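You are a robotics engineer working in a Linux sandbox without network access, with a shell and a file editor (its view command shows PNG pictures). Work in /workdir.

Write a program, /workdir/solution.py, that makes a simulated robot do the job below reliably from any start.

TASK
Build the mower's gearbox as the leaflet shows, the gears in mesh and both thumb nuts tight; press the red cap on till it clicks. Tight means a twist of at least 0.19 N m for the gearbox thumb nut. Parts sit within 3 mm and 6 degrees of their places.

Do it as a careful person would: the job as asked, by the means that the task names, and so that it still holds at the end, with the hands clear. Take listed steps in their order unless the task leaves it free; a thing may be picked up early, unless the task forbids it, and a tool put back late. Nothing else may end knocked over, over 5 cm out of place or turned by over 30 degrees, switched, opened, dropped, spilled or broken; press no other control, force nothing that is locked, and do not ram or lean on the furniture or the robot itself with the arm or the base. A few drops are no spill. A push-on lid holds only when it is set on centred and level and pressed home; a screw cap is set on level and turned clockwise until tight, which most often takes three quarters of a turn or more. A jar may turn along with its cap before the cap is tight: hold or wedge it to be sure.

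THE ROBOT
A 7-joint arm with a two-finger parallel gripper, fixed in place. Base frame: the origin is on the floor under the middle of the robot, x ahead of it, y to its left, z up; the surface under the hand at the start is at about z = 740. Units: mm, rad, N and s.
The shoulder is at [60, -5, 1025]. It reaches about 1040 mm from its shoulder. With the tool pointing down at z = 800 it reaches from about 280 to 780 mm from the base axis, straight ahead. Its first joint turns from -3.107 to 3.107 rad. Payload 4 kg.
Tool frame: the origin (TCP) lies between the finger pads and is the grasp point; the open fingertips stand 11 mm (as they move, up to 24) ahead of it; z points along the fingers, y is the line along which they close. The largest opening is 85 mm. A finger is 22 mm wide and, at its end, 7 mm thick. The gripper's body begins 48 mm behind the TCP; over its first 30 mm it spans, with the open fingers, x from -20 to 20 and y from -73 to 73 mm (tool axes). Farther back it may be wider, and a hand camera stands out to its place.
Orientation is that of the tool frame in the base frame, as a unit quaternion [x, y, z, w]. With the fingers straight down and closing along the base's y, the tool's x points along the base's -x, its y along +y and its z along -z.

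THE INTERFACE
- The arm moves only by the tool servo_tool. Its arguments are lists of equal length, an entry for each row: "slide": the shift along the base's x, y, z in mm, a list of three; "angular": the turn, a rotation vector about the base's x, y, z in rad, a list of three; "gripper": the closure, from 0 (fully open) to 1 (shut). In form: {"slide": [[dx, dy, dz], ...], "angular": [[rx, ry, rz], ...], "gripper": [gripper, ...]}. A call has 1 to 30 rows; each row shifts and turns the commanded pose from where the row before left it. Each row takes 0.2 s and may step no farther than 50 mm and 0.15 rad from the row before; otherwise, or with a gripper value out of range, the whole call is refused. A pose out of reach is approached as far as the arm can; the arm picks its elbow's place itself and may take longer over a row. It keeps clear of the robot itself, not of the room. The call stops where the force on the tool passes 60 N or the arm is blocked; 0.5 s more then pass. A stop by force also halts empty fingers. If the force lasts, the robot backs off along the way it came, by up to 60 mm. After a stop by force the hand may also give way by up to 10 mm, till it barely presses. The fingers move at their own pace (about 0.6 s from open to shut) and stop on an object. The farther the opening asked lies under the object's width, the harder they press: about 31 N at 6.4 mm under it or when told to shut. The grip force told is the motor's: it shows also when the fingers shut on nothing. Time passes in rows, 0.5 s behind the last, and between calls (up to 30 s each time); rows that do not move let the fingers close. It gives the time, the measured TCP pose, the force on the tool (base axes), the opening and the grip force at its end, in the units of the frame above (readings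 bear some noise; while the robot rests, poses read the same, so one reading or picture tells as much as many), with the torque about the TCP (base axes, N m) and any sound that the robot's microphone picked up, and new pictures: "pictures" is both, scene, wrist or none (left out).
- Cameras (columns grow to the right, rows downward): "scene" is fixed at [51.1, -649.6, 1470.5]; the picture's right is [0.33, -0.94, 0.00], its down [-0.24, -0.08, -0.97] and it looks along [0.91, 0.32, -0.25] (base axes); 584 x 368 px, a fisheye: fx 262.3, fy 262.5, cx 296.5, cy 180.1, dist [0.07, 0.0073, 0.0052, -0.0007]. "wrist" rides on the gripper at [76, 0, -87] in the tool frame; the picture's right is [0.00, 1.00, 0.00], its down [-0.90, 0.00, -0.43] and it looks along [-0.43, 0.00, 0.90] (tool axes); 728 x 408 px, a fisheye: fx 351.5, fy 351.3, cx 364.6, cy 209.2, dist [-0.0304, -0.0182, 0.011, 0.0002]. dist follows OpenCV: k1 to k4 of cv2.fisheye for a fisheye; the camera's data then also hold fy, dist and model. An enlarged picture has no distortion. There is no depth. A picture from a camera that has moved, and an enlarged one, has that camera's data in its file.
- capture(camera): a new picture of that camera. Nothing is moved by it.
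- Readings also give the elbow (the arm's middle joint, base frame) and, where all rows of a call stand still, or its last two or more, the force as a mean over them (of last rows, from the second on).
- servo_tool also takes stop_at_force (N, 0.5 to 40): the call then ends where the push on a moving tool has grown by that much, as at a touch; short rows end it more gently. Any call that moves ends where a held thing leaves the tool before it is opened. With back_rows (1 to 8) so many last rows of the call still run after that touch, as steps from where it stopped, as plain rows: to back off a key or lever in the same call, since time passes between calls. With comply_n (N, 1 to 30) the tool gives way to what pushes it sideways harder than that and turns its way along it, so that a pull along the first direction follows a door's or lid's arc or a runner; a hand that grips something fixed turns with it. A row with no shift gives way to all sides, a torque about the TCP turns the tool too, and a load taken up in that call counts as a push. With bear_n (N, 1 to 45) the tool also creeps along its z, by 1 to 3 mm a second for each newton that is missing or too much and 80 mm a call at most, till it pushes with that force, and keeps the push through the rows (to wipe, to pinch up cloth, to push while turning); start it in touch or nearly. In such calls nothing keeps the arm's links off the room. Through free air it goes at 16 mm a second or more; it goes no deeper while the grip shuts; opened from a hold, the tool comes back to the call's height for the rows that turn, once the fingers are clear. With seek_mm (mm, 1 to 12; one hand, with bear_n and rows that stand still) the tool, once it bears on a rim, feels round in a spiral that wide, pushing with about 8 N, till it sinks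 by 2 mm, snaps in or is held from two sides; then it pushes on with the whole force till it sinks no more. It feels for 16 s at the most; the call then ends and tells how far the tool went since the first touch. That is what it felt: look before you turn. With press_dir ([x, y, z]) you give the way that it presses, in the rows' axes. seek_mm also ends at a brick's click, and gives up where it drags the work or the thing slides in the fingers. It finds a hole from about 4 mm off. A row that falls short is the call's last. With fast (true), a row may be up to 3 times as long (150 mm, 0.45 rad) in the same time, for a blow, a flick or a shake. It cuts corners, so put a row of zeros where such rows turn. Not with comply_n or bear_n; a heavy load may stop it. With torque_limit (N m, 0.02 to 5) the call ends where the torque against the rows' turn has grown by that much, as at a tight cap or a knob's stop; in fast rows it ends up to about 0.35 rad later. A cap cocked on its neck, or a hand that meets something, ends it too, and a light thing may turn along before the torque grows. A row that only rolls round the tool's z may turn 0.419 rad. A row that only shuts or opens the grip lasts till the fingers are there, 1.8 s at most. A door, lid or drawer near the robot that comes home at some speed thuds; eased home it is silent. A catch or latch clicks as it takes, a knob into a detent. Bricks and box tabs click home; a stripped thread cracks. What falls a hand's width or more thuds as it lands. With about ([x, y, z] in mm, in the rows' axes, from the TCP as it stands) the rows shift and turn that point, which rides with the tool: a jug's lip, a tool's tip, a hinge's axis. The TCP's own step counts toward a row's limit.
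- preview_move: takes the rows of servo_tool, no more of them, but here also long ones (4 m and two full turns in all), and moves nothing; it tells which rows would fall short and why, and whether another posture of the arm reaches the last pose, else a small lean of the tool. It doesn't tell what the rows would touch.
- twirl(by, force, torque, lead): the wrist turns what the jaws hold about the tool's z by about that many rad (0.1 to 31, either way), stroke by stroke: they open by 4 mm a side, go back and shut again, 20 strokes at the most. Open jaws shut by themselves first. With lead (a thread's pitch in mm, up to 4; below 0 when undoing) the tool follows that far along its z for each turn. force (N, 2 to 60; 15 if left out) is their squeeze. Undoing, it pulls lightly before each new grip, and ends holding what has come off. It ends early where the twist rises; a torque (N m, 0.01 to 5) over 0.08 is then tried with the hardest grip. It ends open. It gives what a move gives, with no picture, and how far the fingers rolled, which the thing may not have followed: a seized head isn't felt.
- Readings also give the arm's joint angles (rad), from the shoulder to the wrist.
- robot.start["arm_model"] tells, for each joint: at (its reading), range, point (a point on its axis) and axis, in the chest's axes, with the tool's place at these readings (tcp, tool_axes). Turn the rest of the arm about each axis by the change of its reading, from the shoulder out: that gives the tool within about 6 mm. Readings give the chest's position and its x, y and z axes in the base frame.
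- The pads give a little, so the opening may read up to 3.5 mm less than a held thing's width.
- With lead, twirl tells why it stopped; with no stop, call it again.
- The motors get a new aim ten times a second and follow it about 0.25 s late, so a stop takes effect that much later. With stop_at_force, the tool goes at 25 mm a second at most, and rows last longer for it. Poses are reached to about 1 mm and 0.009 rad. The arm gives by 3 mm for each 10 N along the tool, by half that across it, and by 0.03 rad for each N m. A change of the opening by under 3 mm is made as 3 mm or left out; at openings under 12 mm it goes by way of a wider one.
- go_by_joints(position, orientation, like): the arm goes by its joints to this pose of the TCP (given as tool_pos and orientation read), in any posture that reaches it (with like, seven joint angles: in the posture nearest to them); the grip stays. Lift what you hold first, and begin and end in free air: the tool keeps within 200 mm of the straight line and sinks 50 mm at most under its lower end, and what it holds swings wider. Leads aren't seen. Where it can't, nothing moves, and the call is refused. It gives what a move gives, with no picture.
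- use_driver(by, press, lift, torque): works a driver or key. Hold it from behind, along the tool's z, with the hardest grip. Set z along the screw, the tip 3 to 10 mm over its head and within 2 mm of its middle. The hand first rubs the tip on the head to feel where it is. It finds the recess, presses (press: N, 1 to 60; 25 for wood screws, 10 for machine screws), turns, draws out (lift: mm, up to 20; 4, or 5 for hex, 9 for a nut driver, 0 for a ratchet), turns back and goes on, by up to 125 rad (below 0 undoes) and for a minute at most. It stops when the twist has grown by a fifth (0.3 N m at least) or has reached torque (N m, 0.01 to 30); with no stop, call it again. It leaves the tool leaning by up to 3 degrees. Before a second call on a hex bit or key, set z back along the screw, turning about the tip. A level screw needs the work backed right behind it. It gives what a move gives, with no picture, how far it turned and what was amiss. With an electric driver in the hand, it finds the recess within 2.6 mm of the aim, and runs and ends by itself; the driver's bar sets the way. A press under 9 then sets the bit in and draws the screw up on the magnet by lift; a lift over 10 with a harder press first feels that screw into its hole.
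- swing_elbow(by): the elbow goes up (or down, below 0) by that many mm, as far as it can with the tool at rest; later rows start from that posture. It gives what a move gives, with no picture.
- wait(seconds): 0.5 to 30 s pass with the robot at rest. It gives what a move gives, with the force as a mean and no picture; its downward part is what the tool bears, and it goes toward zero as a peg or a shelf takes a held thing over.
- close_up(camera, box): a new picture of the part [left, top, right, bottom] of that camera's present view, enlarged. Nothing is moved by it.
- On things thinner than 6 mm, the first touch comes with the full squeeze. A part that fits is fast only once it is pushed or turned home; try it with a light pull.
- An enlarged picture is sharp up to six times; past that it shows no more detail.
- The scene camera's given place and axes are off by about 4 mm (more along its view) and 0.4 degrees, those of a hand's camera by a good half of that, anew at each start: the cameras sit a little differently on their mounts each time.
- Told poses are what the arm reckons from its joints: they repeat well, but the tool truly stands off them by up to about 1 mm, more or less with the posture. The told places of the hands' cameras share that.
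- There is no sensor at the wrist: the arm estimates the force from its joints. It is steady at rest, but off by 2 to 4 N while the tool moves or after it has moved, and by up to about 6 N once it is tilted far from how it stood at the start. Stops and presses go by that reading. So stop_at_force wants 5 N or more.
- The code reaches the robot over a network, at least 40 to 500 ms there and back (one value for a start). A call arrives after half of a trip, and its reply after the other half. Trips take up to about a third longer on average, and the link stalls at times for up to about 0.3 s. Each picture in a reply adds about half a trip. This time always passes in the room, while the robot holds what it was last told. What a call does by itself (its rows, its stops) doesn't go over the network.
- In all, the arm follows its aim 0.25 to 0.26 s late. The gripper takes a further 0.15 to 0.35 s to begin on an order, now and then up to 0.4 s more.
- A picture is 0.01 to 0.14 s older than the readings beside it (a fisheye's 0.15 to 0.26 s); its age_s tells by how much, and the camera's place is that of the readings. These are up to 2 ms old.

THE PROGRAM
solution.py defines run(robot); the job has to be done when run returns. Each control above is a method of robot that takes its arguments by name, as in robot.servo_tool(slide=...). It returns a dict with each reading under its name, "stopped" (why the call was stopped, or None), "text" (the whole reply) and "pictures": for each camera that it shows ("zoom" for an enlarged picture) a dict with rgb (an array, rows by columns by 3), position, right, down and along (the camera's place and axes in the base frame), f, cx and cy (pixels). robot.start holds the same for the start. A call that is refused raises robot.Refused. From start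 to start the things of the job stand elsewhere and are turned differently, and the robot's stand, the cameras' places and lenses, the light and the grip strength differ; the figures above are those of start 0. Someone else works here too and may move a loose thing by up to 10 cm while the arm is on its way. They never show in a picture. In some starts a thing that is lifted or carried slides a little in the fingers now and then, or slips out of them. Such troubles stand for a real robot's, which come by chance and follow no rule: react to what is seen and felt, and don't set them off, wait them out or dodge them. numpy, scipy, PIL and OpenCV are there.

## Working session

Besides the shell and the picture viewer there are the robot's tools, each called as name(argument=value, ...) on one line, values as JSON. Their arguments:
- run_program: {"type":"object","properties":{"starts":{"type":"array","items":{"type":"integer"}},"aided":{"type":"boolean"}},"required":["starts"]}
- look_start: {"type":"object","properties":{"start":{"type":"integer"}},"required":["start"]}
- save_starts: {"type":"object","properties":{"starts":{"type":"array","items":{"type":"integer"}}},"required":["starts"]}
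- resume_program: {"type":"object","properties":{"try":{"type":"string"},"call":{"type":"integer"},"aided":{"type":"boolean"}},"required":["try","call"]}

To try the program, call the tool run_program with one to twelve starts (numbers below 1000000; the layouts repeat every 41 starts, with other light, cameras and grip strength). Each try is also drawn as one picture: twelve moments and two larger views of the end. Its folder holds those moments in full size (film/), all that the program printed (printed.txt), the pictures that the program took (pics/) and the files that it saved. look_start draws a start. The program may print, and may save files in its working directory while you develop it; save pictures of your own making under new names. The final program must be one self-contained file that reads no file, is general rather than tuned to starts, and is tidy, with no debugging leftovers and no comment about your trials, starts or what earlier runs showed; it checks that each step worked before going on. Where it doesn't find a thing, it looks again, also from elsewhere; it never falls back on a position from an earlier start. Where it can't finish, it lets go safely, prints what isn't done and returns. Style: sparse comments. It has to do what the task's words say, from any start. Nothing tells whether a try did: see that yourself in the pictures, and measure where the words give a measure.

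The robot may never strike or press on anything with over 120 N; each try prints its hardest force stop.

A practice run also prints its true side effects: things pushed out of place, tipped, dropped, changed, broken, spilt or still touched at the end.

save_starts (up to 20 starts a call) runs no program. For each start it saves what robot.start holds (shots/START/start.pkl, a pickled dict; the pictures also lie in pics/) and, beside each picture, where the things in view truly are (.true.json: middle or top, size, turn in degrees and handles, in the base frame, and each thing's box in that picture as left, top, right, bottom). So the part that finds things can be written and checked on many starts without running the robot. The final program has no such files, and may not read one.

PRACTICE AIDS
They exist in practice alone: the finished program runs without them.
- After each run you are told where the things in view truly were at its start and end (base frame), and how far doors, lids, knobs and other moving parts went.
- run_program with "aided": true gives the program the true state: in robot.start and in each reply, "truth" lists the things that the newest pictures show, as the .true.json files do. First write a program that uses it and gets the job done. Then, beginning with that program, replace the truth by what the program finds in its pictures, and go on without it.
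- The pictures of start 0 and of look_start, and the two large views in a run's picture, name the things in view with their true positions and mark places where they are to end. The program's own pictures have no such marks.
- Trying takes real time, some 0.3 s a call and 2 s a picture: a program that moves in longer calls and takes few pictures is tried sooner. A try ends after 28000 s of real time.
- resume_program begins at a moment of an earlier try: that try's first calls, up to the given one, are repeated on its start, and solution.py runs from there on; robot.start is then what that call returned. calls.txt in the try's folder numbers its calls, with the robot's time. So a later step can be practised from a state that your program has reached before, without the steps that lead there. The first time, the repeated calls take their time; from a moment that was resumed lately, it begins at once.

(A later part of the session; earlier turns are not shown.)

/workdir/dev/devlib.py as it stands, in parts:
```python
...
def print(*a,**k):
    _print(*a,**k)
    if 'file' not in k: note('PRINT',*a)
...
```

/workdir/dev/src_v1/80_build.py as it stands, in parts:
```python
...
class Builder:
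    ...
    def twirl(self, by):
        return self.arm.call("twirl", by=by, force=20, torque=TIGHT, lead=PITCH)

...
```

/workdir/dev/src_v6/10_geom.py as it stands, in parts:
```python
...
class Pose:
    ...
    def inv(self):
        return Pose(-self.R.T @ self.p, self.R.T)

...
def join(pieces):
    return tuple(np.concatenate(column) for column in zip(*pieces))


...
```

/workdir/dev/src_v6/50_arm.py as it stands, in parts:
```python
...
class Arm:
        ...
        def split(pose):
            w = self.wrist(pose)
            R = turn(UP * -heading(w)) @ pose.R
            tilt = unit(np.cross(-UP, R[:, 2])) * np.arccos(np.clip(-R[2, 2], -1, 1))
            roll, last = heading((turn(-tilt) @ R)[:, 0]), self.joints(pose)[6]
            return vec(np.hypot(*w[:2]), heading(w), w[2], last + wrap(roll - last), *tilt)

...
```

```bash
cd /workdir && python - <<'EOF'
import glob
for d in sorted(glob.glob('runs/05[78]_start*')):
    L=[l.split() for l in open(d+'/calls.txt') if l[0].isdigit()]
    out=[];prev=None
    for i,l in enumerate(L):
        if l[-1]=='twirl':
            if prev is None or i!=prev+1: out.append('|%s:'%l[0])
            out.append('%.0f'%(float(l[1])-float(L[i-1][1]))); prev=i
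    print(d[-7:],' '.join(out))
EOF
grep -h -i "twirl" runs/055_start6*/printed.txt | head -30 | cut -c1-260; ls runs/055_start65
```

```text
start71 |719: 58 59 50 34 73 |732: 13 60 44 30 |754: 28 13 |812: 58 49 59 36 13
start72 |740: 57 60 50 35 11 |796: 58 49 59 27 28
start73 |753: 58 61 60 16 12 |807: 58 59 50 26 12
start74 |587: 58 60 49 26 12 |643: 58 61 49 25 13
start75 |620: 59 49 58 36 14 |674: 59 49 58 26 59 70 68 79 |690: 68 13 51
start76 |577: 58 49 58 25 13 |631: 58 49 59 35 12
start77 |809: 59 49 58 35 13 |868: 49 58 58 35 12
start78 |652: 59 60 50 25 12 |707: 58 49 58 26 11
start79 |655: 60 51 60 26 12 |743: 49 58 59 25 14
start80 |1083: 59 61 61 16 12 |1167: 58 49 58 27 12
start81 |786: 58 60 49 27 12 |843: 59 49 59 25 14
start82 |604: 59 59 50 25 12 |662: 58 50 59 26 12
calls.txt
film
film.png
log.txt
pics
printed.txt
solution.py
state_00.pkl
state_01.pkl
state_02.pkl
state_03.pkl
state_04.pkl
state_05.pkl
state_06.pkl
state_07.pkl
state_08.pkl
state_09.pkl
state_10.pkl
state_11.pkl
state_12.pkl
state_13.pkl
state_14.pkl
state_15.pkl
state_16.pkl
state_17.pkl
state_18.pkl
state_19.pkl
state_20.pkl
v000.pkl
v000.png
v001.pkl
v001.png
v002.pkl
v002.png
v003.pkl
v003.png
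v004.pkl
v004.png
v005.pkl
v005.png
v006.pkl
v006.png
v007.pkl
v007.png
v008.pkl
v008.png
v009.pkl
v009.png
v010.pkl
v010.png
v011.pkl
v011.png
v012.pkl
v012.png
v013.pkl
v013.png
v014.pkl
v014.png
v015.pkl
v015.png
v016.pkl
v016.png
v017.pkl
v017.png
v018.pkl
v018.png
v019.pkl
v019.png
v020.pkl
v020.png
v021.pkl
v021.png
v022.pkl
v022.png
v023.pkl
v023.png
v024.pkl
v024.png
v025.pkl
v025.png
v026.pkl
v026.png
v027.pkl
v027.png
v028.pkl
v028.png
v029.pkl
v029.png
v030.pkl
v030.png
v031.pkl
v031.png
v032.pkl
v032.png
v033.pkl
v033.png
v034.pkl
v034.png
v035.pkl
v035.png
v036.pkl
v036.png
v037.pkl
v037.png
v038.pkl
v038.png
v039.pkl
v039.png
v040.pkl
v040.png
v041.pkl
v041.png
v042.pkl
v042.png
v043.pkl
v043.png
v044.pkl
v044.png
v045.pkl
v045.png
v046.pkl
v046.png
v047.pkl
v047.png
v048.pkl
v048.png
v049.pkl
v049.png
v050.pkl
v050.png
v051.pkl
v051.png
v052.pkl
v052.png
v053.pkl
v053.png
v054.pkl
v054.png
v055.pkl
v055.png
v056.pkl
v056.png
v057.pkl
v057.png
v058.pkl
v058.png
v059.pkl
v059.png
v060.pkl
v060.png
v061.pkl
v061.png
v062.pkl
v062.png
v063.pkl
v063.png
v064.pkl
v064.png
v065.pkl
v065.png
v066.pkl
v066.png
v067.pkl
v067.png
v068.pkl
v068.png
v069.pkl
v069.png
v070.pkl
v070.png
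v071.pkl
v071.png
v072.pkl
v072.png
v073.pkl
v073.png
v074.pkl
v074.png
v075.pkl
v075.png
v076.pkl
v076.png
v077.pkl
v077.png
v078.pkl
v078.png
v079.pkl
v079.png
v080.pkl
v080.png
v081.pkl
v081.png
v082.pkl
v082.png
v083.pkl
v083.png
v084.pkl
v084.png
v085.pkl
v085.png
v086.pkl
v086.png
v087.pkl
v087.png
v088.pkl
v088.png
v089.pkl
v089.png
v090.pkl
v090.png
v091.pkl
v091.png
v092.pkl
v092.png
v093.pkl
v093.png
v094.pkl
v094.png
v095.pkl
v095.png
v096.pkl
v096.png
v097.pkl
v097.png
v098.pkl
v098.png
v099.pkl
v099.png
v100.pkl
v100.png
v101.pkl
v101.png
v102.pkl
v102.png
v103.pkl
v103.png
v104.pkl
v104.png
v105.pkl
v105.png
v106.pkl
v106.png
v107.pkl
v107.png
v108.pkl
v108.png
v109.pkl
v109.png
v110.pkl
v110.png
v111.pkl
v111.png
v112.pkl
v112.png
v113.pkl
v113.png
v114.pkl
v114.png
v115.pkl
v115.png
v116.pkl
v116.png
v117.pkl
v117.png
v118.pkl
v118.png
v119.pkl
v119.png
v120.pkl
v120.png
v121.pkl
v121.png
v122.pkl
v122.png
v123.pkl
v123.png
v124.pkl
v124.png
v125.pkl
v125.png
v126.pkl
v126.png
v127.pkl
v127.png
v128.pkl
v128.png
v129.pkl
v129.png
v130.pkl
v130.png
v131.pkl
v131.png
v132.pkl
v132.png
v133.pkl
v133.png
v134.pkl
v134.png
v135.pkl
v135.png
v136.pkl
v136.png
```

```bash
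cd /workdir && grep -h -i "twirl" runs/055_start65/log.txt runs/055_start68/log.txt | cut -c1-330 | head -24
cat > solution.py <<'EOF'
def run(robot):
    def tell(r):
        print(round(r["time"]), [round(v, 1) for v in r["tool_pos"]], r["grip_width"], r["stopped"], r.get("heard"))
        print("   ", [l for l in r["text"].splitlines() if "roll" in l or "turn" in l][:2])
    tell(robot.start)
    for _ in range(6):
        tell(robot.twirl(by=12, force=20, torque=0.3, lead=1.25))
EOF
```

```text
  #568 t1111 twirl {'by': 12, 'force': 20, 'torque': 0.3, 'lead': 1.25} -> [-47.2  -0.2 880.4] F [0.7, -1.7, -0.5] T [0.01, -0.04, -0.09] w 38.4 0.1 mean force: [0.74, -1.52, -0.43] | fingers rolled: 12.008 | strokes: 6
  #569 t1160 twirl {'by': 12, 'force': 20, 'torque': 0.3, 'lead': 1.25} -> [-47.4  -0.5 878.2] F [1.4, -0.9, -1.0] T [-0.08, 0.18, -0.33] w 38.4 0.0 mean force: [1.54, -0.87, -1.02] | fingers rolled: 12.008 | strokes: 5
  #570 t1218 twirl {'by': 12, 'force': 20, 'torque': 0.3, 'lead': 1.25} -> [-47.2   0.2 876.6] F [0.3, 0.5, 0.1] T [-0.08, -0.1, -0.04] w 38.4 0.0 mean force: [0.22, 0.54, -0.01] | fingers rolled: 12.008 | strokes: 5
  #571 t1252 twirl {'by': 12, 'force': 20, 'torque': 0.3, 'lead': 1.25} -> [-46.5  -0.1 876.2] F [0.6, -0.1, -1.1] T [-0.14, 0.09, -0.25] w 38.4 0.1 mean force: [0.5, -0.15, -1.1] | fingers rolled: 2.234 | strokes: 4 | stopped: the twist at the wrist rose to the torque asked for
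  #572 t1264 twirl {'by': 12, 'force': 20, 'torque': 0.3, 'lead': 1.25} -> [-46.3  -0.2 876.4] F [1.5, -0.3, -1.8] T [-0.11, 0.11, -0.17] w 38.4 0.0 mean force: [1.46, -0.38, -1.78] | fingers rolled: 0.017 | strokes: 2 | stopped: the twist at the wrist rose to the torque asked for
  #623 t1400 twirl {'by': 12, 'force': 20, 'torque': 0.3, 'lead': 1.25} -> [246.6   0.2 881. ] F [1.9, -0.1, -0.6] T [0.02, 0.27, -0.08] w 38.4 0.1 mean force: [1.83, -0.18, -0.66] | fingers rolled: 12.008 | strokes: 5
  #624 t1458 twirl {'by': 12, 'force': 20, 'torque': 0.3, 'lead': 1.25} -> [246.9  -0.1 879.1] F [2.0, -1.2, 0.8] T [0.16, 0.1, -0.25] w 38.4 0.0 mean force: [1.92, -1.14, 0.83] | fingers rolled: 12.008 | strokes: 5
  #625 t1517 twirl {'by': 12, 'force': 20, 'torque': 0.3, 'lead': 1.25} -> [246.9   0.2 877.2] F [1.2, 0.8, -0.3] T [-0.26, 0.23, -0.19] w 38.4 0.1 mean force: [1.13, 0.8, -0.53] | fingers rolled: 12.008 | strokes: 5
  #626 t1544 twirl {'by': 12, 'force': 20, 'torque': 0.3, 'lead': 1.25} -> [246.9   0.2 877.9] F [1.6, -1.3, 0.2] T [0.07, 0.34, -0.2] w 38.4 0.1 mean force: [1.69, -1.33, 0.03] | fingers rolled: 2.409 | strokes: 3 | stopped: the twist at the wrist rose to the torque asked for
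  #627 t1555 twirl {'by': 12, 'force': 20, 'torque': 0.3, 'lead': 1.25} -> [246.5   0.2 878. ] F [0.2, -0.6, 0.0] T [0.06, -0.03, -0.21] w 38.4 0.0 mean force: [0.18, -0.55, 0.14] | fingers rolled: 0.017 | strokes: 2 | stopped: the twist at the wrist rose to the torque asked for
  #850 t1665 twirl {'by': 12, 'force': 20, 'torque': 0.3, 'lead': 1.25} -> [-47.   -0.5 885.4] F [0.2, -1.8, 2.6] T [0.24, 0.2, 0.02] w 38.8 0.0 mean force: [0.33, -1.85, 2.65] | fingers rolled: 12.008 | strokes: 5
  #851 t1724 twirl {'by': 12, 'force': 20, 'torque': 0.3, 'lead': 1.25} -> [-46.1  -1.1 889.6] F [-0.8, -1.1, 1.2] T [0.14, 0.19, 0.12] w 0.0 17.0 mean force: [-0.19, -1.2, 2.36] | fingers rolled: 9.774 | strokes: 5 | stopped: the grip shut on nothing
  #859 t1794 twirl {'by': 12, 'force': 20, 'torque': 0.3, 'lead': 1.25} -> [-47.8   0.1 879.9] F [0.4, -2.1, 1.1] T [0.26, 0.22, 0.03] w 38.8 0.0 mean force: [0.53, -2.32, 1.17] | fingers rolled: 12.008 | strokes: 5
  #860 t1834 twirl {'by': 12, 'force': 20, 'torque': 0.3, 'lead': 1.25} -> [-46.8   0.4 880.7] F [-0.3, -1.9, 0.6] T [0.13, 0.01, 0.05] w 38.4 0.0 mean force: [-0.46, -1.88, 0.52] | fingers rolled: 4.538 | strokes: 5 | stopped: the twist at the wrist rose to the torque asked for
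  #861 t1850 twirl {'by': 12, 'force': 20, 'torque': 0.3, 'lead': 1.25} -> [-45.3  -0.3 881.4] F [0.4, -1.0, 1.0] T [0.08, 0.35, 0.0] w 38.8 0.0 mean force: [0.27, -0.65, 0.8] | fingers rolled: 1.1 | strokes: 2 | stopped: the twist at the wrist rose to the torque asked for
  #916 t2001 twirl {'by': 12, 'force': 20, 'torque': 0.3, 'lead': 1.25} -> [246.5  -0.1 883.1] F [-0.9, -0.4, 1.1] T [0.03, 0.07, -0.06] w 38.8 0.0 mean force: [-1.01, -0.41, 1.19] | fingers rolled: 12.008 | strokes: 6
  #917 t2059 twirl {'by': 12, 'force': 20, 'torque': 0.3, 'lead': 1.25} -> [247.2   0.3 884.7] F [1.4, -0.3, 1.2] T [0.08, 0.34, -0.02] w 38.8 0.1 mean force: [1.44, -0.47, 1.03] | fingers rolled: 12.008 | strokes: 6
  #918 t2094 twirl {'by': 12, 'force': 20, 'torque': 0.3, 'lead': 1.25} -> [250.3  -0.3 887.9] F [0.1, -1.4, 1.1] T [0.3, 0.23, -0.05] w 0.0 17.5 mean force: [-0.26, -1.31, 3.17] | fingers rolled: 6.109 | strokes: 3 | stopped: the grip shut on nothing
  #926 t2168 twirl {'by': 12, 'force': 20, 'torque': 0.3, 'lead': 1.25} -> [246.8   0.3 879.1] F [0.3, -1.4, 0.6] T [0.22, 0.18, -0.02] w 38.8 0.0 mean force: [0.38, -1.43, 0.65] | fingers rolled: 8.203 | strokes: 7 | stopped: the twist at the wrist rose to the torque asked for
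  #927 t2181 twirl {'by': 12, 'force': 20, 'torque': 0.3, 'lead': 1.25} -> [246.6   0.1 879.4] F [0.3, -1.3, 0.9] T [0.22, 0.18, 0.01] w 38.8 0.0 mean force: [0.29, -1.34, 0.82] | fingers rolled: 0.436 | strokes: 2 | stopped: the twist at the wrist rose to the torque asked for
```

resume_program(try="057_start75", call=676, aided=false)

```text
start 75: the program ran to its end; ended at 2037 s after 6 calls; force stops 0; side effects: none; picture: runs/059_start75/film.png
truly, at the start (base frame, mm): bronze bushing middle [409.0, 100.0, 751.0], turned 150.0 degrees; plain shaft middle [488.0, -343.0, 788.0], turned -89.0 degrees; bronze bushing middle [396.0, 289.0, 751.0], turned -97.0 degrees; plain shaft middle [489.0, -386.0, 788.0], turned -89.0 degrees; dowel pin middle [462.0, -605.0, 754.0], turned 108.0 degrees; short spacer middle [629.0, 117.0, 744.0], turned -26.0 degrees; double gear middle [488.0, 259.0, 752.0], turned 95.0 degrees; long spacer middle [356.0, 100.0, 751.0], turned -90.0 degrees; long spacer middle [487.0, 135.0, 751.0], turned -36.0 degrees; double gear middle [287.0, 186.0, 752.0], turned -95.0 degrees; short spacer middle [335.0, 278.0, 744.0], turned -123.0 degrees; input shaft middle [448.0, -651.0, 794.0], turned 83.0 degrees; output shaft middle [560.0, -557.0, 780.0], turned -92.0 degrees; bronze gear middle [324.0, -417.0, 749.0], turned 27.0 degrees; gearbox cover middle [368.0, -117.0, 752.0], turned 87.0 degrees; belt pulley middle [573.0, -441.0, 749.0], turned 127.0 degrees
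truly, at the end (base frame, mm): plain shaft middle [520.0, -140.0, 794.0], turned -179.0 degrees; dowel pin middle [581.0, -215.0, 829.0], turned -74.0 degrees; output shaft middle [520.0, -201.0, 796.0], turned -136.0 degrees; gearbox cover middle [521.0, -120.0, 838.0], turned -90.0 degrees; belt pulley middle [573.0, -441.0, 749.0], turned 127.0 degrees; gearbox thumb nut middle [520.0, 27.0, 847.0], turned 74.0 degrees; gearbox thumb nut middle [520.0, -267.0, 847.0], turned -114.0 degrees; red shaft cap middle [380.0, -532.0, 747.0], turned -149.0 degrees; drilled block middle [468.0, -431.0, 752.0], turned -89.0 degrees; gearbox leaflet middle [810.0, -182.0, 873.0], turned -90.0 degrees
1794 [519.6, -267.3, 878.0] 38.3 None None
    ['fingers rolled: 12.008']
1820 [519.7, -267.6, 878.6] 38.3 the twist at the wrist rose to the torque asked for None
    ['fingers rolled: 2.182']
1849 [520.4, -268.4, 879.2] 38.3 the twist at the wrist rose to the torque asked for None
    ['fingers rolled: 2.845']
1862 [519.9, -268.3, 879.3] 38.3 the twist at the wrist rose to the torque asked for None
    ['fingers rolled: 0.367']
1926 [520.0, -267.2, 880.7] 38.3 None None
    ['fingers rolled: 12.008']
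1998 [519.9, -267.0, 881.2] 38.3 None None
    ['fingers rolled: 5.498']
2037 [519.7, -266.8, 881.7] 38.3 the twist at the wrist rose to the torque asked for None
    ['fingers rolled: 3.927']
```

```bash
cd /workdir && cat > solution.py <<'EOF'
import numpy as np
def run(robot):
    p0 = np.array(robot.start["tool_pos"])
    def step(a, g=1.0, n=4):
        r = robot.servo_tool(slide=[[0, 0, 0]] * n, angular=[[0, 0, a]] + [[0, 0, 0]] * (n - 1), gripper=[g] * n, pictures="wrist")
        nuts = [t for t in r["truth"] if "nut" in str(t)]
        return r, nuts
    def yaw(r):
        x, y, z, w = r["orientation"]
        return np.degrees(np.arctan2(2 * (x * y + z * w), 1 - 2 * (y * y + z * z)))
    r, nuts = step(0, 1 - robot.start["grip_width"] / 85)
    print(nuts, r["wrist_torque"])
    def tell(r, nuts):
        print(f"{yaw(r):.1f} Tz {r['wrist_torque'][2]:.3f} F {r['finger_force']}", [[v for k, v in t.items() if "turn" in k] for t in nuts])
    tell(*step(0, 1.0, 8))
    for a in [-0.015] * 9 + [0.015] * 16:
        tell(*step(a))
EOF
```

```text
(no output)
```

resume_program(try="057_start71", call=755, aided=true)

```text
start 71: the program ran to its end; ended at 1885 s after 27 calls; force stops 0; side effects: gear nut1 is still touched; picture: runs/060_start71/film.png
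truly, at the start (base frame, mm): bronze bushing middle [682.0, 389.0, 751.0], turned -24.0 degrees; plain shaft middle [496.0, -201.0, 788.0], turned -95.0 degrees; dowel pin middle [682.0, -318.0, 754.0], turned 54.0 degrees; bronze bushing middle [607.0, 520.0, 751.0], turned 114.0 degrees; plain shaft middle [493.0, -244.0, 788.0], turned -95.0 degrees; dowel pin middle [317.0, -171.0, 754.0], turned 95.0 degrees; short spacer middle [659.0, 220.0, 744.0], turned -55.0 degrees; double gear middle [468.0, 390.0, 752.0], turned 178.0 degrees; long spacer middle [319.0, 439.0, 751.0], turned 116.0 degrees; long spacer middle [613.0, 23.0, 751.0], turned 147.0 degrees; double gear middle [347.0, 299.0, 752.0], turned 91.0 degrees; input shaft middle [421.0, -446.0, 794.0], turned -65.0 degrees; output shaft middle [364.0, -377.0, 780.0], turned 13.0 degrees; bronze gear middle [345.0, -239.0, 749.0], turned -90.0 degrees; gearbox cover middle [359.0, 49.0, 752.0], turned -86.0 degrees; belt pulley middle [612.0, -214.0, 749.0], turned 32.0 degrees
truly, at the end (base frame, mm): plain shaft middle [520.0, 70.0, 794.0], turned 146.0 degrees; plain shaft middle [520.0, 10.0, 794.0], turned 169.0 degrees; dowel pin middle [459.0, 90.0, 829.0], turned 35.0 degrees; input shaft middle [521.0, 130.0, 810.0], turned -154.0 degrees; gearbox cover middle [520.0, 30.0, 838.0], turned -90.0 degrees; belt pulley middle [612.0, -214.0, 749.0], turned 32.0 degrees; gearbox thumb nut middle [387.0, 395.0, 752.0], turned -103.0 degrees; gearbox thumb nut middle [520.0, 177.0, 847.0], turned 62.0 degrees; red shaft cap middle [702.0, -264.0, 747.0], turned -43.0 degrees; gearbox leaflet middle [787.0, -20.0, 873.0], turned -90.0 degrees
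[{'name': 'gearbox thumb nut', 'centre': [387.0, 395.0, 752.0], 'size': [26.0, 26.0, 32.0], 'yaw': -103.0, 'tilt': 79, 'foot_top_z': [736.0, 768.0]}, {'name': 'gearbox thumb nut', 'centre': [520.0, 177.0, 847.0], 'size': [26.0, 26.0, 32.0], 'yaw': 61.0, 'tilt': 0, 'foot_top_z': [831.0, 863.0]}] [-0.28, 0.12, -0.07]
-67.8 Tz -0.020 F 22.9 [[], []]
-68.3 Tz 0.170 F 22.9 [[], []]
-69.4 Tz 0.060 F 22.3 [[], []]
-70.1 Tz 0.060 F 22.8 [[], []]
-70.8 Tz 0.070 F 23.3 [[], []]
-71.8 Tz 0.080 F 22.8 [[], []]
-72.4 Tz 0.120 F 22.4 [[], []]
-73.5 Tz 0.100 F 23.1 [[], []]
-74.3 Tz 0.040 F 22.5 [[], []]
-75.0 Tz 0.080 F 22.5 [[], []]
-74.9 Tz -0.190 F 22.6 [[], []]
-74.2 Tz -0.290 F 22.9 [[], []]
-73.2 Tz -0.250 F 22.6 [[], []]
-72.5 Tz -0.190 F 22.5 [[], []]
-71.5 Tz -0.130 F 23.4 [[], []]
-70.6 Tz -0.090 F 22.8 [[], []]
-69.6 Tz -0.170 F 22.6 [[], []]
-68.8 Tz -0.040 F 22.9 [[], []]
-68.0 Tz -0.060 F 22.8 [[], []]
-66.9 Tz -0.020 F 23.1 [[], []]
-66.3 Tz -0.030 F 22.6 [[], []]
-65.4 Tz 0.000 F 23.2 [[], []]
-64.6 Tz 0.020 F 23.4 [[], []]
-63.6 Tz -0.070 F 22.5 [[], []]
-62.7 Tz -0.010 F 22.6 [[], []]
-61.9 Tz 0.030 F 22.4 [[], []]
```

```bash
cd /workdir && cp dev/final_v3.py solution.py && grep -h -o "stopped: .*" runs/*/log.txt | grep -i -E "twist|slip|N m|torque" | sed 's/|.*//' | sort | uniq -c | sort -rn | head -20; echo; grep -l "at about" runs/*/log.txt runs/*/printed.txt | head -20; echo; grep -h "at about" runs/*/log.txt runs/*/printed.txt | cut -c1-300 | head -20; ls dev | tr '\n' ' '
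```

```text
    226 stopped: the twist at the wrist rose to the torque asked for
      2 stopped: the twist at the wrist rose to the torque asked for'
      1 stopped: it turns too hard, or the strokes slip, at about 0.32 N m

runs/020_start1/log.txt

  #619 t1479 twirl {'by': 15, 'force': 20, 'torque': 0.33, 'lead': 1.25} -> [-46.8  -0.2 876.1] F [0.4, 1.7, 0.6] T [0.05, 0.14, 0.21] w 38.8 0.1 mean force: [0.47, 1.91, 0.43] | fingers rolled: 1.571 | strokes: 3 | stopped: it turns too hard, or the strokes slip, at about 0.32 N m
a.png b.png ba.py c.png c1.py c2.py cal24.pkl cal24b.pkl devlib.py dims.py dims2.py dr.py dv.py e1.py e2.py e3.py e4.py ed.py ed2.py ev.sh final_v1.py final_v2.py final_v3.py h2.py h3.py h4.py h5.py hand1.py leaf.png lg.sh m_scene_0.png m_scene_12.png m_scene_18.png m_scene_6.png m_wrist_0.png m_wrist_12.png m_wrist_18.png m_wrist_6.png mk.sh mk11.sh mk12.sh mk13.sh mkres.sh mont.py n1.py n2.py n3.py n4.py norm.py p1.py p10.py p11.py p12.py p13.py p2.py p3.py p4.py p5.py p6.py p7.py p8.py p9.py rect.py s1.py s2.py s3.py s4.py s5.py scatter.png sm.sh src src_v1 src_v2 src_v3 src_v4 src_v5 src_v6 t1.py t10.py t11.py t12.py t13.py t14.py t15.py t16.pkl t16.py t2.py t20.py t21.py t22.py t23.py t24.py t25.py t26.py t27.py t28.py t29.py t3.py t30.py t31.py t32.py t4.py t5.py t6.py t7.py t8.py t9.py tri.py tstat.py xlib.py 
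```

```bash
cd /workdir && cat > solution.py <<'EOF'
def run(robot):
    def tell(label, r):
        t = robot.capture(camera="wrist")["truth"]
        print(label, [(n["yaw"], n["centre"][2]) for n in t if "nut" in n["name"] and n["centre"][2] > 800],
              [l for l in r["text"].splitlines() if "rolled" in l], r["stopped"])
    tell("as left", robot.start)
    for _ in range(2):
        tell("undo", robot.twirl(by=-0.9, force=40, torque=0.6))
    for torque in (0.05, 0.1, 0.1, 0.15, 0.15, 0.19, 0.19, 0.24, 0.24, 0.3, 0.3, 0.4, 0.4):
        tell(torque, robot.twirl(by=3, force=20, torque=torque, lead=1.25))
EOF
```

```text
(no output)
```

resume_program(try="057_start71", call=755, aided=true)

```text
start 71: the program ran to its end; ended at 2075 s after 31 calls; force stops 0; side effects: none; picture: runs/061_start71/film.png
truly, at the start (base frame, mm): bronze bushing middle [682.0, 389.0, 751.0], turned -24.0 degrees; plain shaft middle [496.0, -201.0, 788.0], turned -95.0 degrees; dowel pin middle [682.0, -318.0, 754.0], turned 54.0 degrees; bronze bushing middle [607.0, 520.0, 751.0], turned 114.0 degrees; plain shaft middle [493.0, -244.0, 788.0], turned -95.0 degrees; dowel pin middle [317.0, -171.0, 754.0], turned 95.0 degrees; short spacer middle [659.0, 220.0, 744.0], turned -55.0 degrees; double gear middle [468.0, 390.0, 752.0], turned 178.0 degrees; long spacer middle [319.0, 439.0, 751.0], turned 116.0 degrees; long spacer middle [613.0, 23.0, 751.0], turned 147.0 degrees; double gear middle [347.0, 299.0, 752.0], turned 91.0 degrees; input shaft middle [421.0, -446.0, 794.0], turned -65.0 degrees; output shaft middle [364.0, -377.0, 780.0], turned 13.0 degrees; bronze gear middle [345.0, -239.0, 749.0], turned -90.0 degrees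; gearbox cover middle [359.0, 49.0, 752.0], turned -86.0 degrees; belt pulley middle [612.0, -214.0, 749.0], turned 32.0 degrees
truly, at the end (base frame, mm): plain shaft middle [520.0, 70.0, 794.0], turned 146.0 degrees; dowel pin middle [581.0, -65.0, 829.0], turned -51.0 degrees; plain shaft middle [520.0, 10.0, 794.0], turned 169.0 degrees; dowel pin middle [459.0, 90.0, 829.0], turned 35.0 degrees; input shaft middle [521.0, 130.0, 810.0], turned -154.0 degrees; output shaft middle [520.0, -50.0, 796.0], turned -59.0 degrees; gearbox cover middle [520.0, 30.0, 838.0], turned -90.0 degrees; belt pulley middle [612.0, -214.0, 749.0], turned 32.0 degrees; gearbox thumb nut middle [387.0, 395.0, 752.0], turned -103.0 degrees; gearbox thumb nut middle [520.0, 177.0, 847.0], turned 60.0 degrees; red shaft cap middle [702.0, -264.0, 747.0], turned -43.0 degrees; gearbox leaflet middle [787.0, -20.0, 873.0], turned -90.0 degrees
as left [(61.0, 847.0)] ['fingers rolled: 0.279'] the twist at the wrist rose to the torque asked for
undo [(61.0, 847.0)] ['fingers rolled: -0.908'] None
undo [(62.0, 847.0)] ['fingers rolled: -0.908'] None
0.05 [(62.0, 847.0)] ['fingers rolled: 0.035'] the twist at the wrist rose to the torque asked for
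0.1 [(63.0, 847.0)] ['fingers rolled: 0.017'] the twist at the wrist rose to the torque asked for
0.1 [(63.0, 847.0)] ['fingers rolled: 0.0'] the twist at the wrist rose to the torque asked for
0.15 [(63.0, 847.0)] ['fingers rolled: 0.035'] the twist at the wrist rose to the torque asked for
0.15 [(63.0, 847.0)] ['fingers rolled: 0.017'] the twist at the wrist rose to the torque asked for
0.19 [(63.0, 847.0)] ['fingers rolled: 0.0'] the twist at the wrist rose to the torque asked for
0.19 [(63.0, 847.0)] ['fingers rolled: 0.017'] the twist at the wrist rose to the torque asked for
0.24 [(63.0, 847.0)] ['fingers rolled: 0.262'] the twist at the wrist rose to the torque asked for
0.24 [(63.0, 847.0)] ['fingers rolled: 1.204'] the twist at the wrist rose to the torque asked for
0.3 [(62.0, 847.0)] ['fingers rolled: 2.496'] the twist at the wrist rose to the torque asked for
0.3 [(62.0, 847.0)] ['fingers rolled: 0.035'] the twist at the wrist rose to the torque asked for
0.4 [(61.0, 847.0)] ['fingers rolled: 3.002'] None
0.4 [(60.0, 847.0)] ['fingers rolled: 3.002'] None
```

```bash
cd /workdir && cat > solution.py <<'EOF'
import numpy as np
def run(robot):
    OPEN = 1 - 40 / 85
    def yaw(r):
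        x, y, z, w = r["orientation"]
        return np.arctan2(2 * (x * y + z * w), 1 - 2 * (y * y + z * z))
    def rows(a, n, g, **k):
        return robot.servo_tool(slide=[[0, 0, 0]] * n, angular=[[0, 0, a]] * n, gripper=[g] * n, **k)
    r = rows(0, 3, OPEN); y0 = yaw(r); print(r["joint angles"])
    for g, limits in ((OPEN, (0.02, 0.04, 0.06, 0.08, 0.1, 0.13, 0.16)), (1.0, (0.16, 0.19, 0.22, 0.25, 0.28, 0.31, 0.34, 0.38))):
        for L in limits:
            out = []
            for _ in range(4):
                rows(0, 6, g)
                r = rows(-0.05, 10, g, torque_limit=L)
                d = (yaw(r) - y0 + np.pi) % (2 * np.pi) - np.pi
                out.append(f"{-d:.2f}{'S' if r['stopped'] else ' '} T{r['wrist_torque'][2]:+.2f}")
                rows(0, 4, OPEN)
                rows(-d / 5, 5, OPEN)
            print("shut" if g == 1 else "free", L, out)
EOF
grep -h -o " w [0-9.]* [1-4][0-9]\.[0-9]" runs/055_start65/log.txt | head -3
for d in runs/0[2-5]*_start*; do [ -f $d/log.txt ] && echo "${d##*start} $(grep -h -o ' w [1-6][0-9]\.[0-9] [1-5][0-9]\.[0-9]' $d/log.txt | awk '{print $3}' | sort -n | awk '{a[NR]=$1} END{if(NR>20)print a[int(NR/2)]}')"; done | awk 'NF==2' | sort -n -u | sort -k2 -n | tr '\n' ';'
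```

```text
 w 26.9 28.5
 w 26.9 28.3
 w 26.9 28.8
43 20.8;52 20.8;68 20.8;1 21.4;48 21.9;42 22.8;56 22.8;17 23.8;66 24.8;13 25.8;49 26.8;61 26.8;5 26.9;20 27.8;53 27.8;15 28.8;65 28.8;46 28.9;14 29.8;0 30.8;103 30.8;9 30.8;16 31.8;19 31.8;70 31.8;2 32.1;47 32.8;51 32.8;21 33.8;23 33.8;28 33.8;41 33.8;11 34.8;54 34.8;57 34.8;6 34.8;27 35.8;3 35.8;63 36.8;67 36.8;69 36.8;10 37.8;45 37.8;50 37.8;62 37.8;12 38.8;58 38.8;8 38.8;18 39.7;25 39.8;55 39.8;26 40.7;38 41.6;24 41.8;60 41.8;22 42.7;44 42.7;59 42.8;4 42.9;7 43.8;29 44.8;64 44.8;
```

resume_program(try="057_start71", call=755, aided=false)

```text
start 71: the program ran to its end; ended at 2281 s after 241 calls; force stops 0; side effects: none; picture: runs/062_start71/film.png
truly, at the start (base frame, mm): bronze bushing middle [682.0, 389.0, 751.0], turned -24.0 degrees; plain shaft middle [496.0, -201.0, 788.0], turned -95.0 degrees; dowel pin middle [682.0, -318.0, 754.0], turned 54.0 degrees; bronze bushing middle [607.0, 520.0, 751.0], turned 114.0 degrees; plain shaft middle [493.0, -244.0, 788.0], turned -95.0 degrees; dowel pin middle [317.0, -171.0, 754.0], turned 95.0 degrees; short spacer middle [659.0, 220.0, 744.0], turned -55.0 degrees; double gear middle [468.0, 390.0, 752.0], turned 178.0 degrees; long spacer middle [319.0, 439.0, 751.0], turned 116.0 degrees; long spacer middle [613.0, 23.0, 751.0], turned 147.0 degrees; double gear middle [347.0, 299.0, 752.0], turned 91.0 degrees; input shaft middle [421.0, -446.0, 794.0], turned -65.0 degrees; output shaft middle [364.0, -377.0, 780.0], turned 13.0 degrees; bronze gear middle [345.0, -239.0, 749.0], turned -90.0 degrees; gearbox cover middle [359.0, 49.0, 752.0], turned -86.0 degrees; belt pulley middle [612.0, -214.0, 749.0], turned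 32.0 degrees
truly, at the end (base frame, mm): plain shaft middle [520.0, 70.0, 794.0], turned 146.0 degrees; plain shaft middle [520.0, 10.0, 794.0], turned 169.0 degrees; dowel pin middle [459.0, 90.0, 829.0], turned 35.0 degrees; input shaft middle [521.0, 130.0, 810.0], turned -154.0 degrees; gearbox cover middle [520.0, 30.0, 838.0], turned -90.0 degrees; belt pulley middle [612.0, -214.0, 749.0], turned 32.0 degrees; gearbox thumb nut middle [387.0, 395.0, 752.0], turned -103.0 degrees; gearbox thumb nut middle [520.0, 177.0, 847.0], turned 61.0 degrees; red shaft cap middle [702.0, -264.0, 747.0], turned -43.0 degrees; gearbox leaflet middle [787.0, -20.0, 873.0], turned -90.0 degrees
[0.511, 0.604, 0.223, 1.604, -0.143, 0.949, -1.429]
free 0.02 ['0.06S T+0.07', '0.42S T+0.06', '0.10S T-0.02', '0.17S T+0.05']
free 0.04 ['0.16S T-0.11', '0.03S T+0.04', '0.17S T+0.06', '0.19S T+0.13']
free 0.06 ['0.50  T+0.09', '0.04S T+0.17', '0.49  T+0.06', '0.21S T+0.18']
free 0.08 ['0.50  T+0.04', '0.49  T-0.07', '0.04S T-0.07', '0.43S T+0.00']
free 0.1 ['0.22S T+0.05', '0.06S T+0.38', '0.50  T-0.05', '0.51  T+0.04']
free 0.13 ['0.50  T+0.10', '0.34S T+0.01', '0.15S T+0.15', '0.50  T-0.16']
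free 0.16 ['0.43S T+0.26', '0.50  T+0.07', '0.50  T+0.19', '0.41S T+0.09']
shut 0.16 ['0.00S T+0.04', '0.00S T-0.03', '0.00S T-0.10', '0.00S T-0.05']
shut 0.19 ['0.00S T+0.10', '-0.00S T+0.14', '0.49  T+0.15', '0.02S T-0.06']
shut 0.22 ['-0.00S T+0.08', '0.00S T-0.01', '0.00S T+0.03', '0.00S T+0.10']
shut 0.25 ['0.49  T-0.03', '0.10S T-0.02', '0.50  T+0.01', '0.50  T+0.12']
shut 0.28 ['0.50  T-0.06', '0.50  T+0.07', '0.50  T+0.01', '0.50  T+0.07']
shut 0.31 ['0.49  T-0.01', '0.50  T-0.08', '0.50  T-0.17', '0.50  T-0.05']
shut 0.34 ['0.50  T-0.02', '0.50  T+0.15', '0.50  T+0.08', '0.50  T-0.02']
shut 0.38 ['0.49  T+0.10', '0.50  T-0.05', '0.50  T+0.03', '0.49  T+0.01']
```

```bash
cd /workdir && grep twirl runs/055_start68/calls.txt | tr '\n' ';'; cat > solution.py <<'EOF'
import numpy as np
from scipy.spatial.transform import Rotation
def run(robot):
    OPEN = 1 - 40 / 85
    def rows(a, n, g, s=(0, 0, 0), **k):
        return robot.servo_tool(slide=[list(s)] * n, angular=[[0, 0, a]] * n, gripper=[g] * n, **k)
    def R(r): return Rotation.from_quat(r["orientation"])
    def nut():
        return [n["yaw"] for n in robot.capture(camera="wrist")["truth"] if "nut" in n["name"] and n["centre"][2] > 800]
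    r0 = rows(0, 3, OPEN); print(r0["tool_pos"], nut())
    for side in (0, 2.5, 5):
        for L in (0.17, 0.19, 0.2, 0.21, 0.22, 0.24, 0.27, 0.3, 0.35):
            out = []
            for _ in range(4):
                r = rows(0, 6, 1.0); F = r["finger_force"]
                if side:
                    r = rows(0, 4, 1.0, R(r).as_matrix()[:, 1] * side / 4)
                f = np.linalg.norm(r["wrist_force"][:2])
                r = rows(-0.05, 3, 1.0, torque_limit=L)
                d = (R(r) * R(r0).inv()).as_rotvec()[2]
                out.append(f"{-d:.2f}{'S' if r['stopped'] else ' '}")
                r = rows(0, 4, OPEN)
                rows(-d / 3, 3, OPEN, (np.array(r0["tool_pos"]) - r["tool_pos"]) / 3)
            print(side, L, out, F, round(f))
        print(nut())
EOF
```

```text
850 1664.8 s twirl;851 1723.9 s twirl;859 1794.4 s twirl;860 1834.4 s twirl;861 1850.5 s twirl;916 2000.7 s twirl;917 2059.4 s twirl;918 2093.9 s twirl;926 2167.5 s twirl;927 2181.0 s twirl;
```

resume_program(try="055_start68", call=861, aided=true)

```text
start 68: the program ran to its end; ended at 2637 s after 509 calls; force stops 0; side effects: none; picture: runs/063_start68/film.png
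truly, at the start (base frame, mm): bronze bushing middle [72.0, 698.0, 751.0], turned 40.0 degrees; plain shaft middle [657.0, 255.0, 788.0], turned -22.0 degrees; dowel pin middle [678.0, 343.0, 754.0], turned -46.0 degrees; bronze bushing middle [92.0, 481.0, 751.0], turned -151.0 degrees; plain shaft middle [697.0, 238.0, 788.0], turned -22.0 degrees; dowel pin middle [615.0, 439.0, 754.0], turned -45.0 degrees; short spacer middle [82.0, 559.0, 744.0], turned -46.0 degrees; double gear middle [296.0, 765.0, 752.0], turned -132.0 degrees; long spacer middle [366.0, 714.0, 751.0], turned 104.0 degrees; long spacer middle [134.0, 509.0, 751.0], turned -52.0 degrees; double gear middle [225.0, 575.0, 752.0], turned 113.0 degrees; short spacer middle [511.0, 524.0, 744.0], turned 142.0 degrees; input shaft middle [646.0, 95.0, 755.0], turned -33.0 degrees; output shaft middle [479.0, 112.0, 780.0], turned -37.0 degrees; bronze gear middle [564.0, 31.0, 749.0], turned 142.0 degrees; gearbox cover middle [375.0, 275.0, 752.0], turned -45.0 degrees
truly, at the end (base frame, mm): plain shaft middle [460.0, 417.0, 794.0], turned -67.0 degrees; dowel pin middle [599.0, 365.0, 829.0], turned -122.0 degrees; plain shaft middle [502.0, 375.0, 794.0], turned -144.0 degrees; dowel pin middle [402.0, 388.0, 829.0], turned -104.0 degrees; input shaft middle [417.0, 459.0, 810.0], turned 84.0 degrees; gearbox cover middle [488.0, 389.0, 838.0], turned -45.0 degrees; belt pulley middle [711.0, 34.0, 749.0], turned 53.0 degrees; gearbox thumb nut middle [384.0, 493.0, 847.0], turned 90.0 degrees; gearbox thumb nut middle [196.0, 448.0, 752.0], turned -79.0 degrees; red shaft cap middle [751.0, -70.0, 747.0], turned -136.0 degrees; gearbox leaflet middle [665.0, 580.0, 873.0], turned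 -49.0 degrees
[385.6, 490.7, 881.1] []
0 0.17 ['0.01S', '0.00S', '0.01S', '0.00S'] 20.7 1
0 0.19 ['0.00S', '0.00S', '-0.00S', '0.14 '] 20.8 3
0 0.2 ['0.02S', '0.02S', '0.00S', '0.01S'] 20.9 1
0 0.21 ['0.01S', '0.00S', '0.14 ', '0.15 '] 20.8 2
0 0.22 ['0.15 ', '0.02S', '0.07S', '0.02S'] 20.6 2
0 0.24 ['0.01S', '0.01S', '0.00S', '0.01S'] 20.8 4
0 0.27 ['0.14 ', '0.02S', '0.14 ', '0.02S'] 20.5 2
0 0.3 ['0.03S', '0.01S', '0.02S', '0.14 '] 20.6 2
0 0.35 ['0.16 ', '0.11S', '0.13 ', '0.15 '] 20.7 1
[]
2.5 0.17 ['0.02S', '0.00S', '0.03S', '0.01S'] 21.3 4
2.5 0.19 ['0.03S', '0.02S', '0.01S', '0.02S'] 20.8 3
2.5 0.2 ['0.02S', '0.02S', '0.01S', '0.14 '] 21.0 1
2.5 0.21 ['0.02S', '0.03S', '0.04S', '0.02S'] 20.4 2
2.5 0.22 ['0.02S', '0.14 ', '0.15 ', '0.15 '] 21.0 2
2.5 0.24 ['0.09S', '0.09S', '0.01S', '0.05S'] 20.8 1
2.5 0.27 ['0.14 ', '0.05S', '0.03S', '0.14 '] 20.7 1
2.5 0.3 ['0.16 ', '0.04S', '0.14 ', '0.10S'] 20.2 1
2.5 0.35 ['0.15 ', '0.15 ', '0.15 ', '0.06S'] 20.8 2
[]
5 0.17 ['0.02S', '0.05S', '0.08S', '0.04S'] 21.0 5
5 0.19 ['0.02S', '0.02S', '0.10S', '0.08S'] 20.9 3
5 0.2 ['0.14 ', '0.08S', '0.05S', '0.09S'] 21.1 6
5 0.21 ['0.03S', '0.02S', '0.14 ', '0.04S'] 21.6 3
5 0.22 ['0.12S', '0.14 ', '0.13S', '0.14 '] 21.0 3
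5 0.24 ['0.06S', '0.14S', '0.12S', '0.12S'] 21.3 5
5 0.27 ['0.08S', '0.14 ', '0.15 ', '0.10S'] 21.2 4
5 0.3 ['0.14 ', '0.16 ', '0.14 ', '0.15 '] 20.7 2
5 0.35 ['0.15 ', '0.15 ', '0.15 ', '0.15 '] 20.4 3
[]
```

```bash
cd /workdir && cp dev/final_v3.py solution.py && md5sum solution.py
```

```text
6b1afb8023050bdfa792ee2e29390205  solution.py
```

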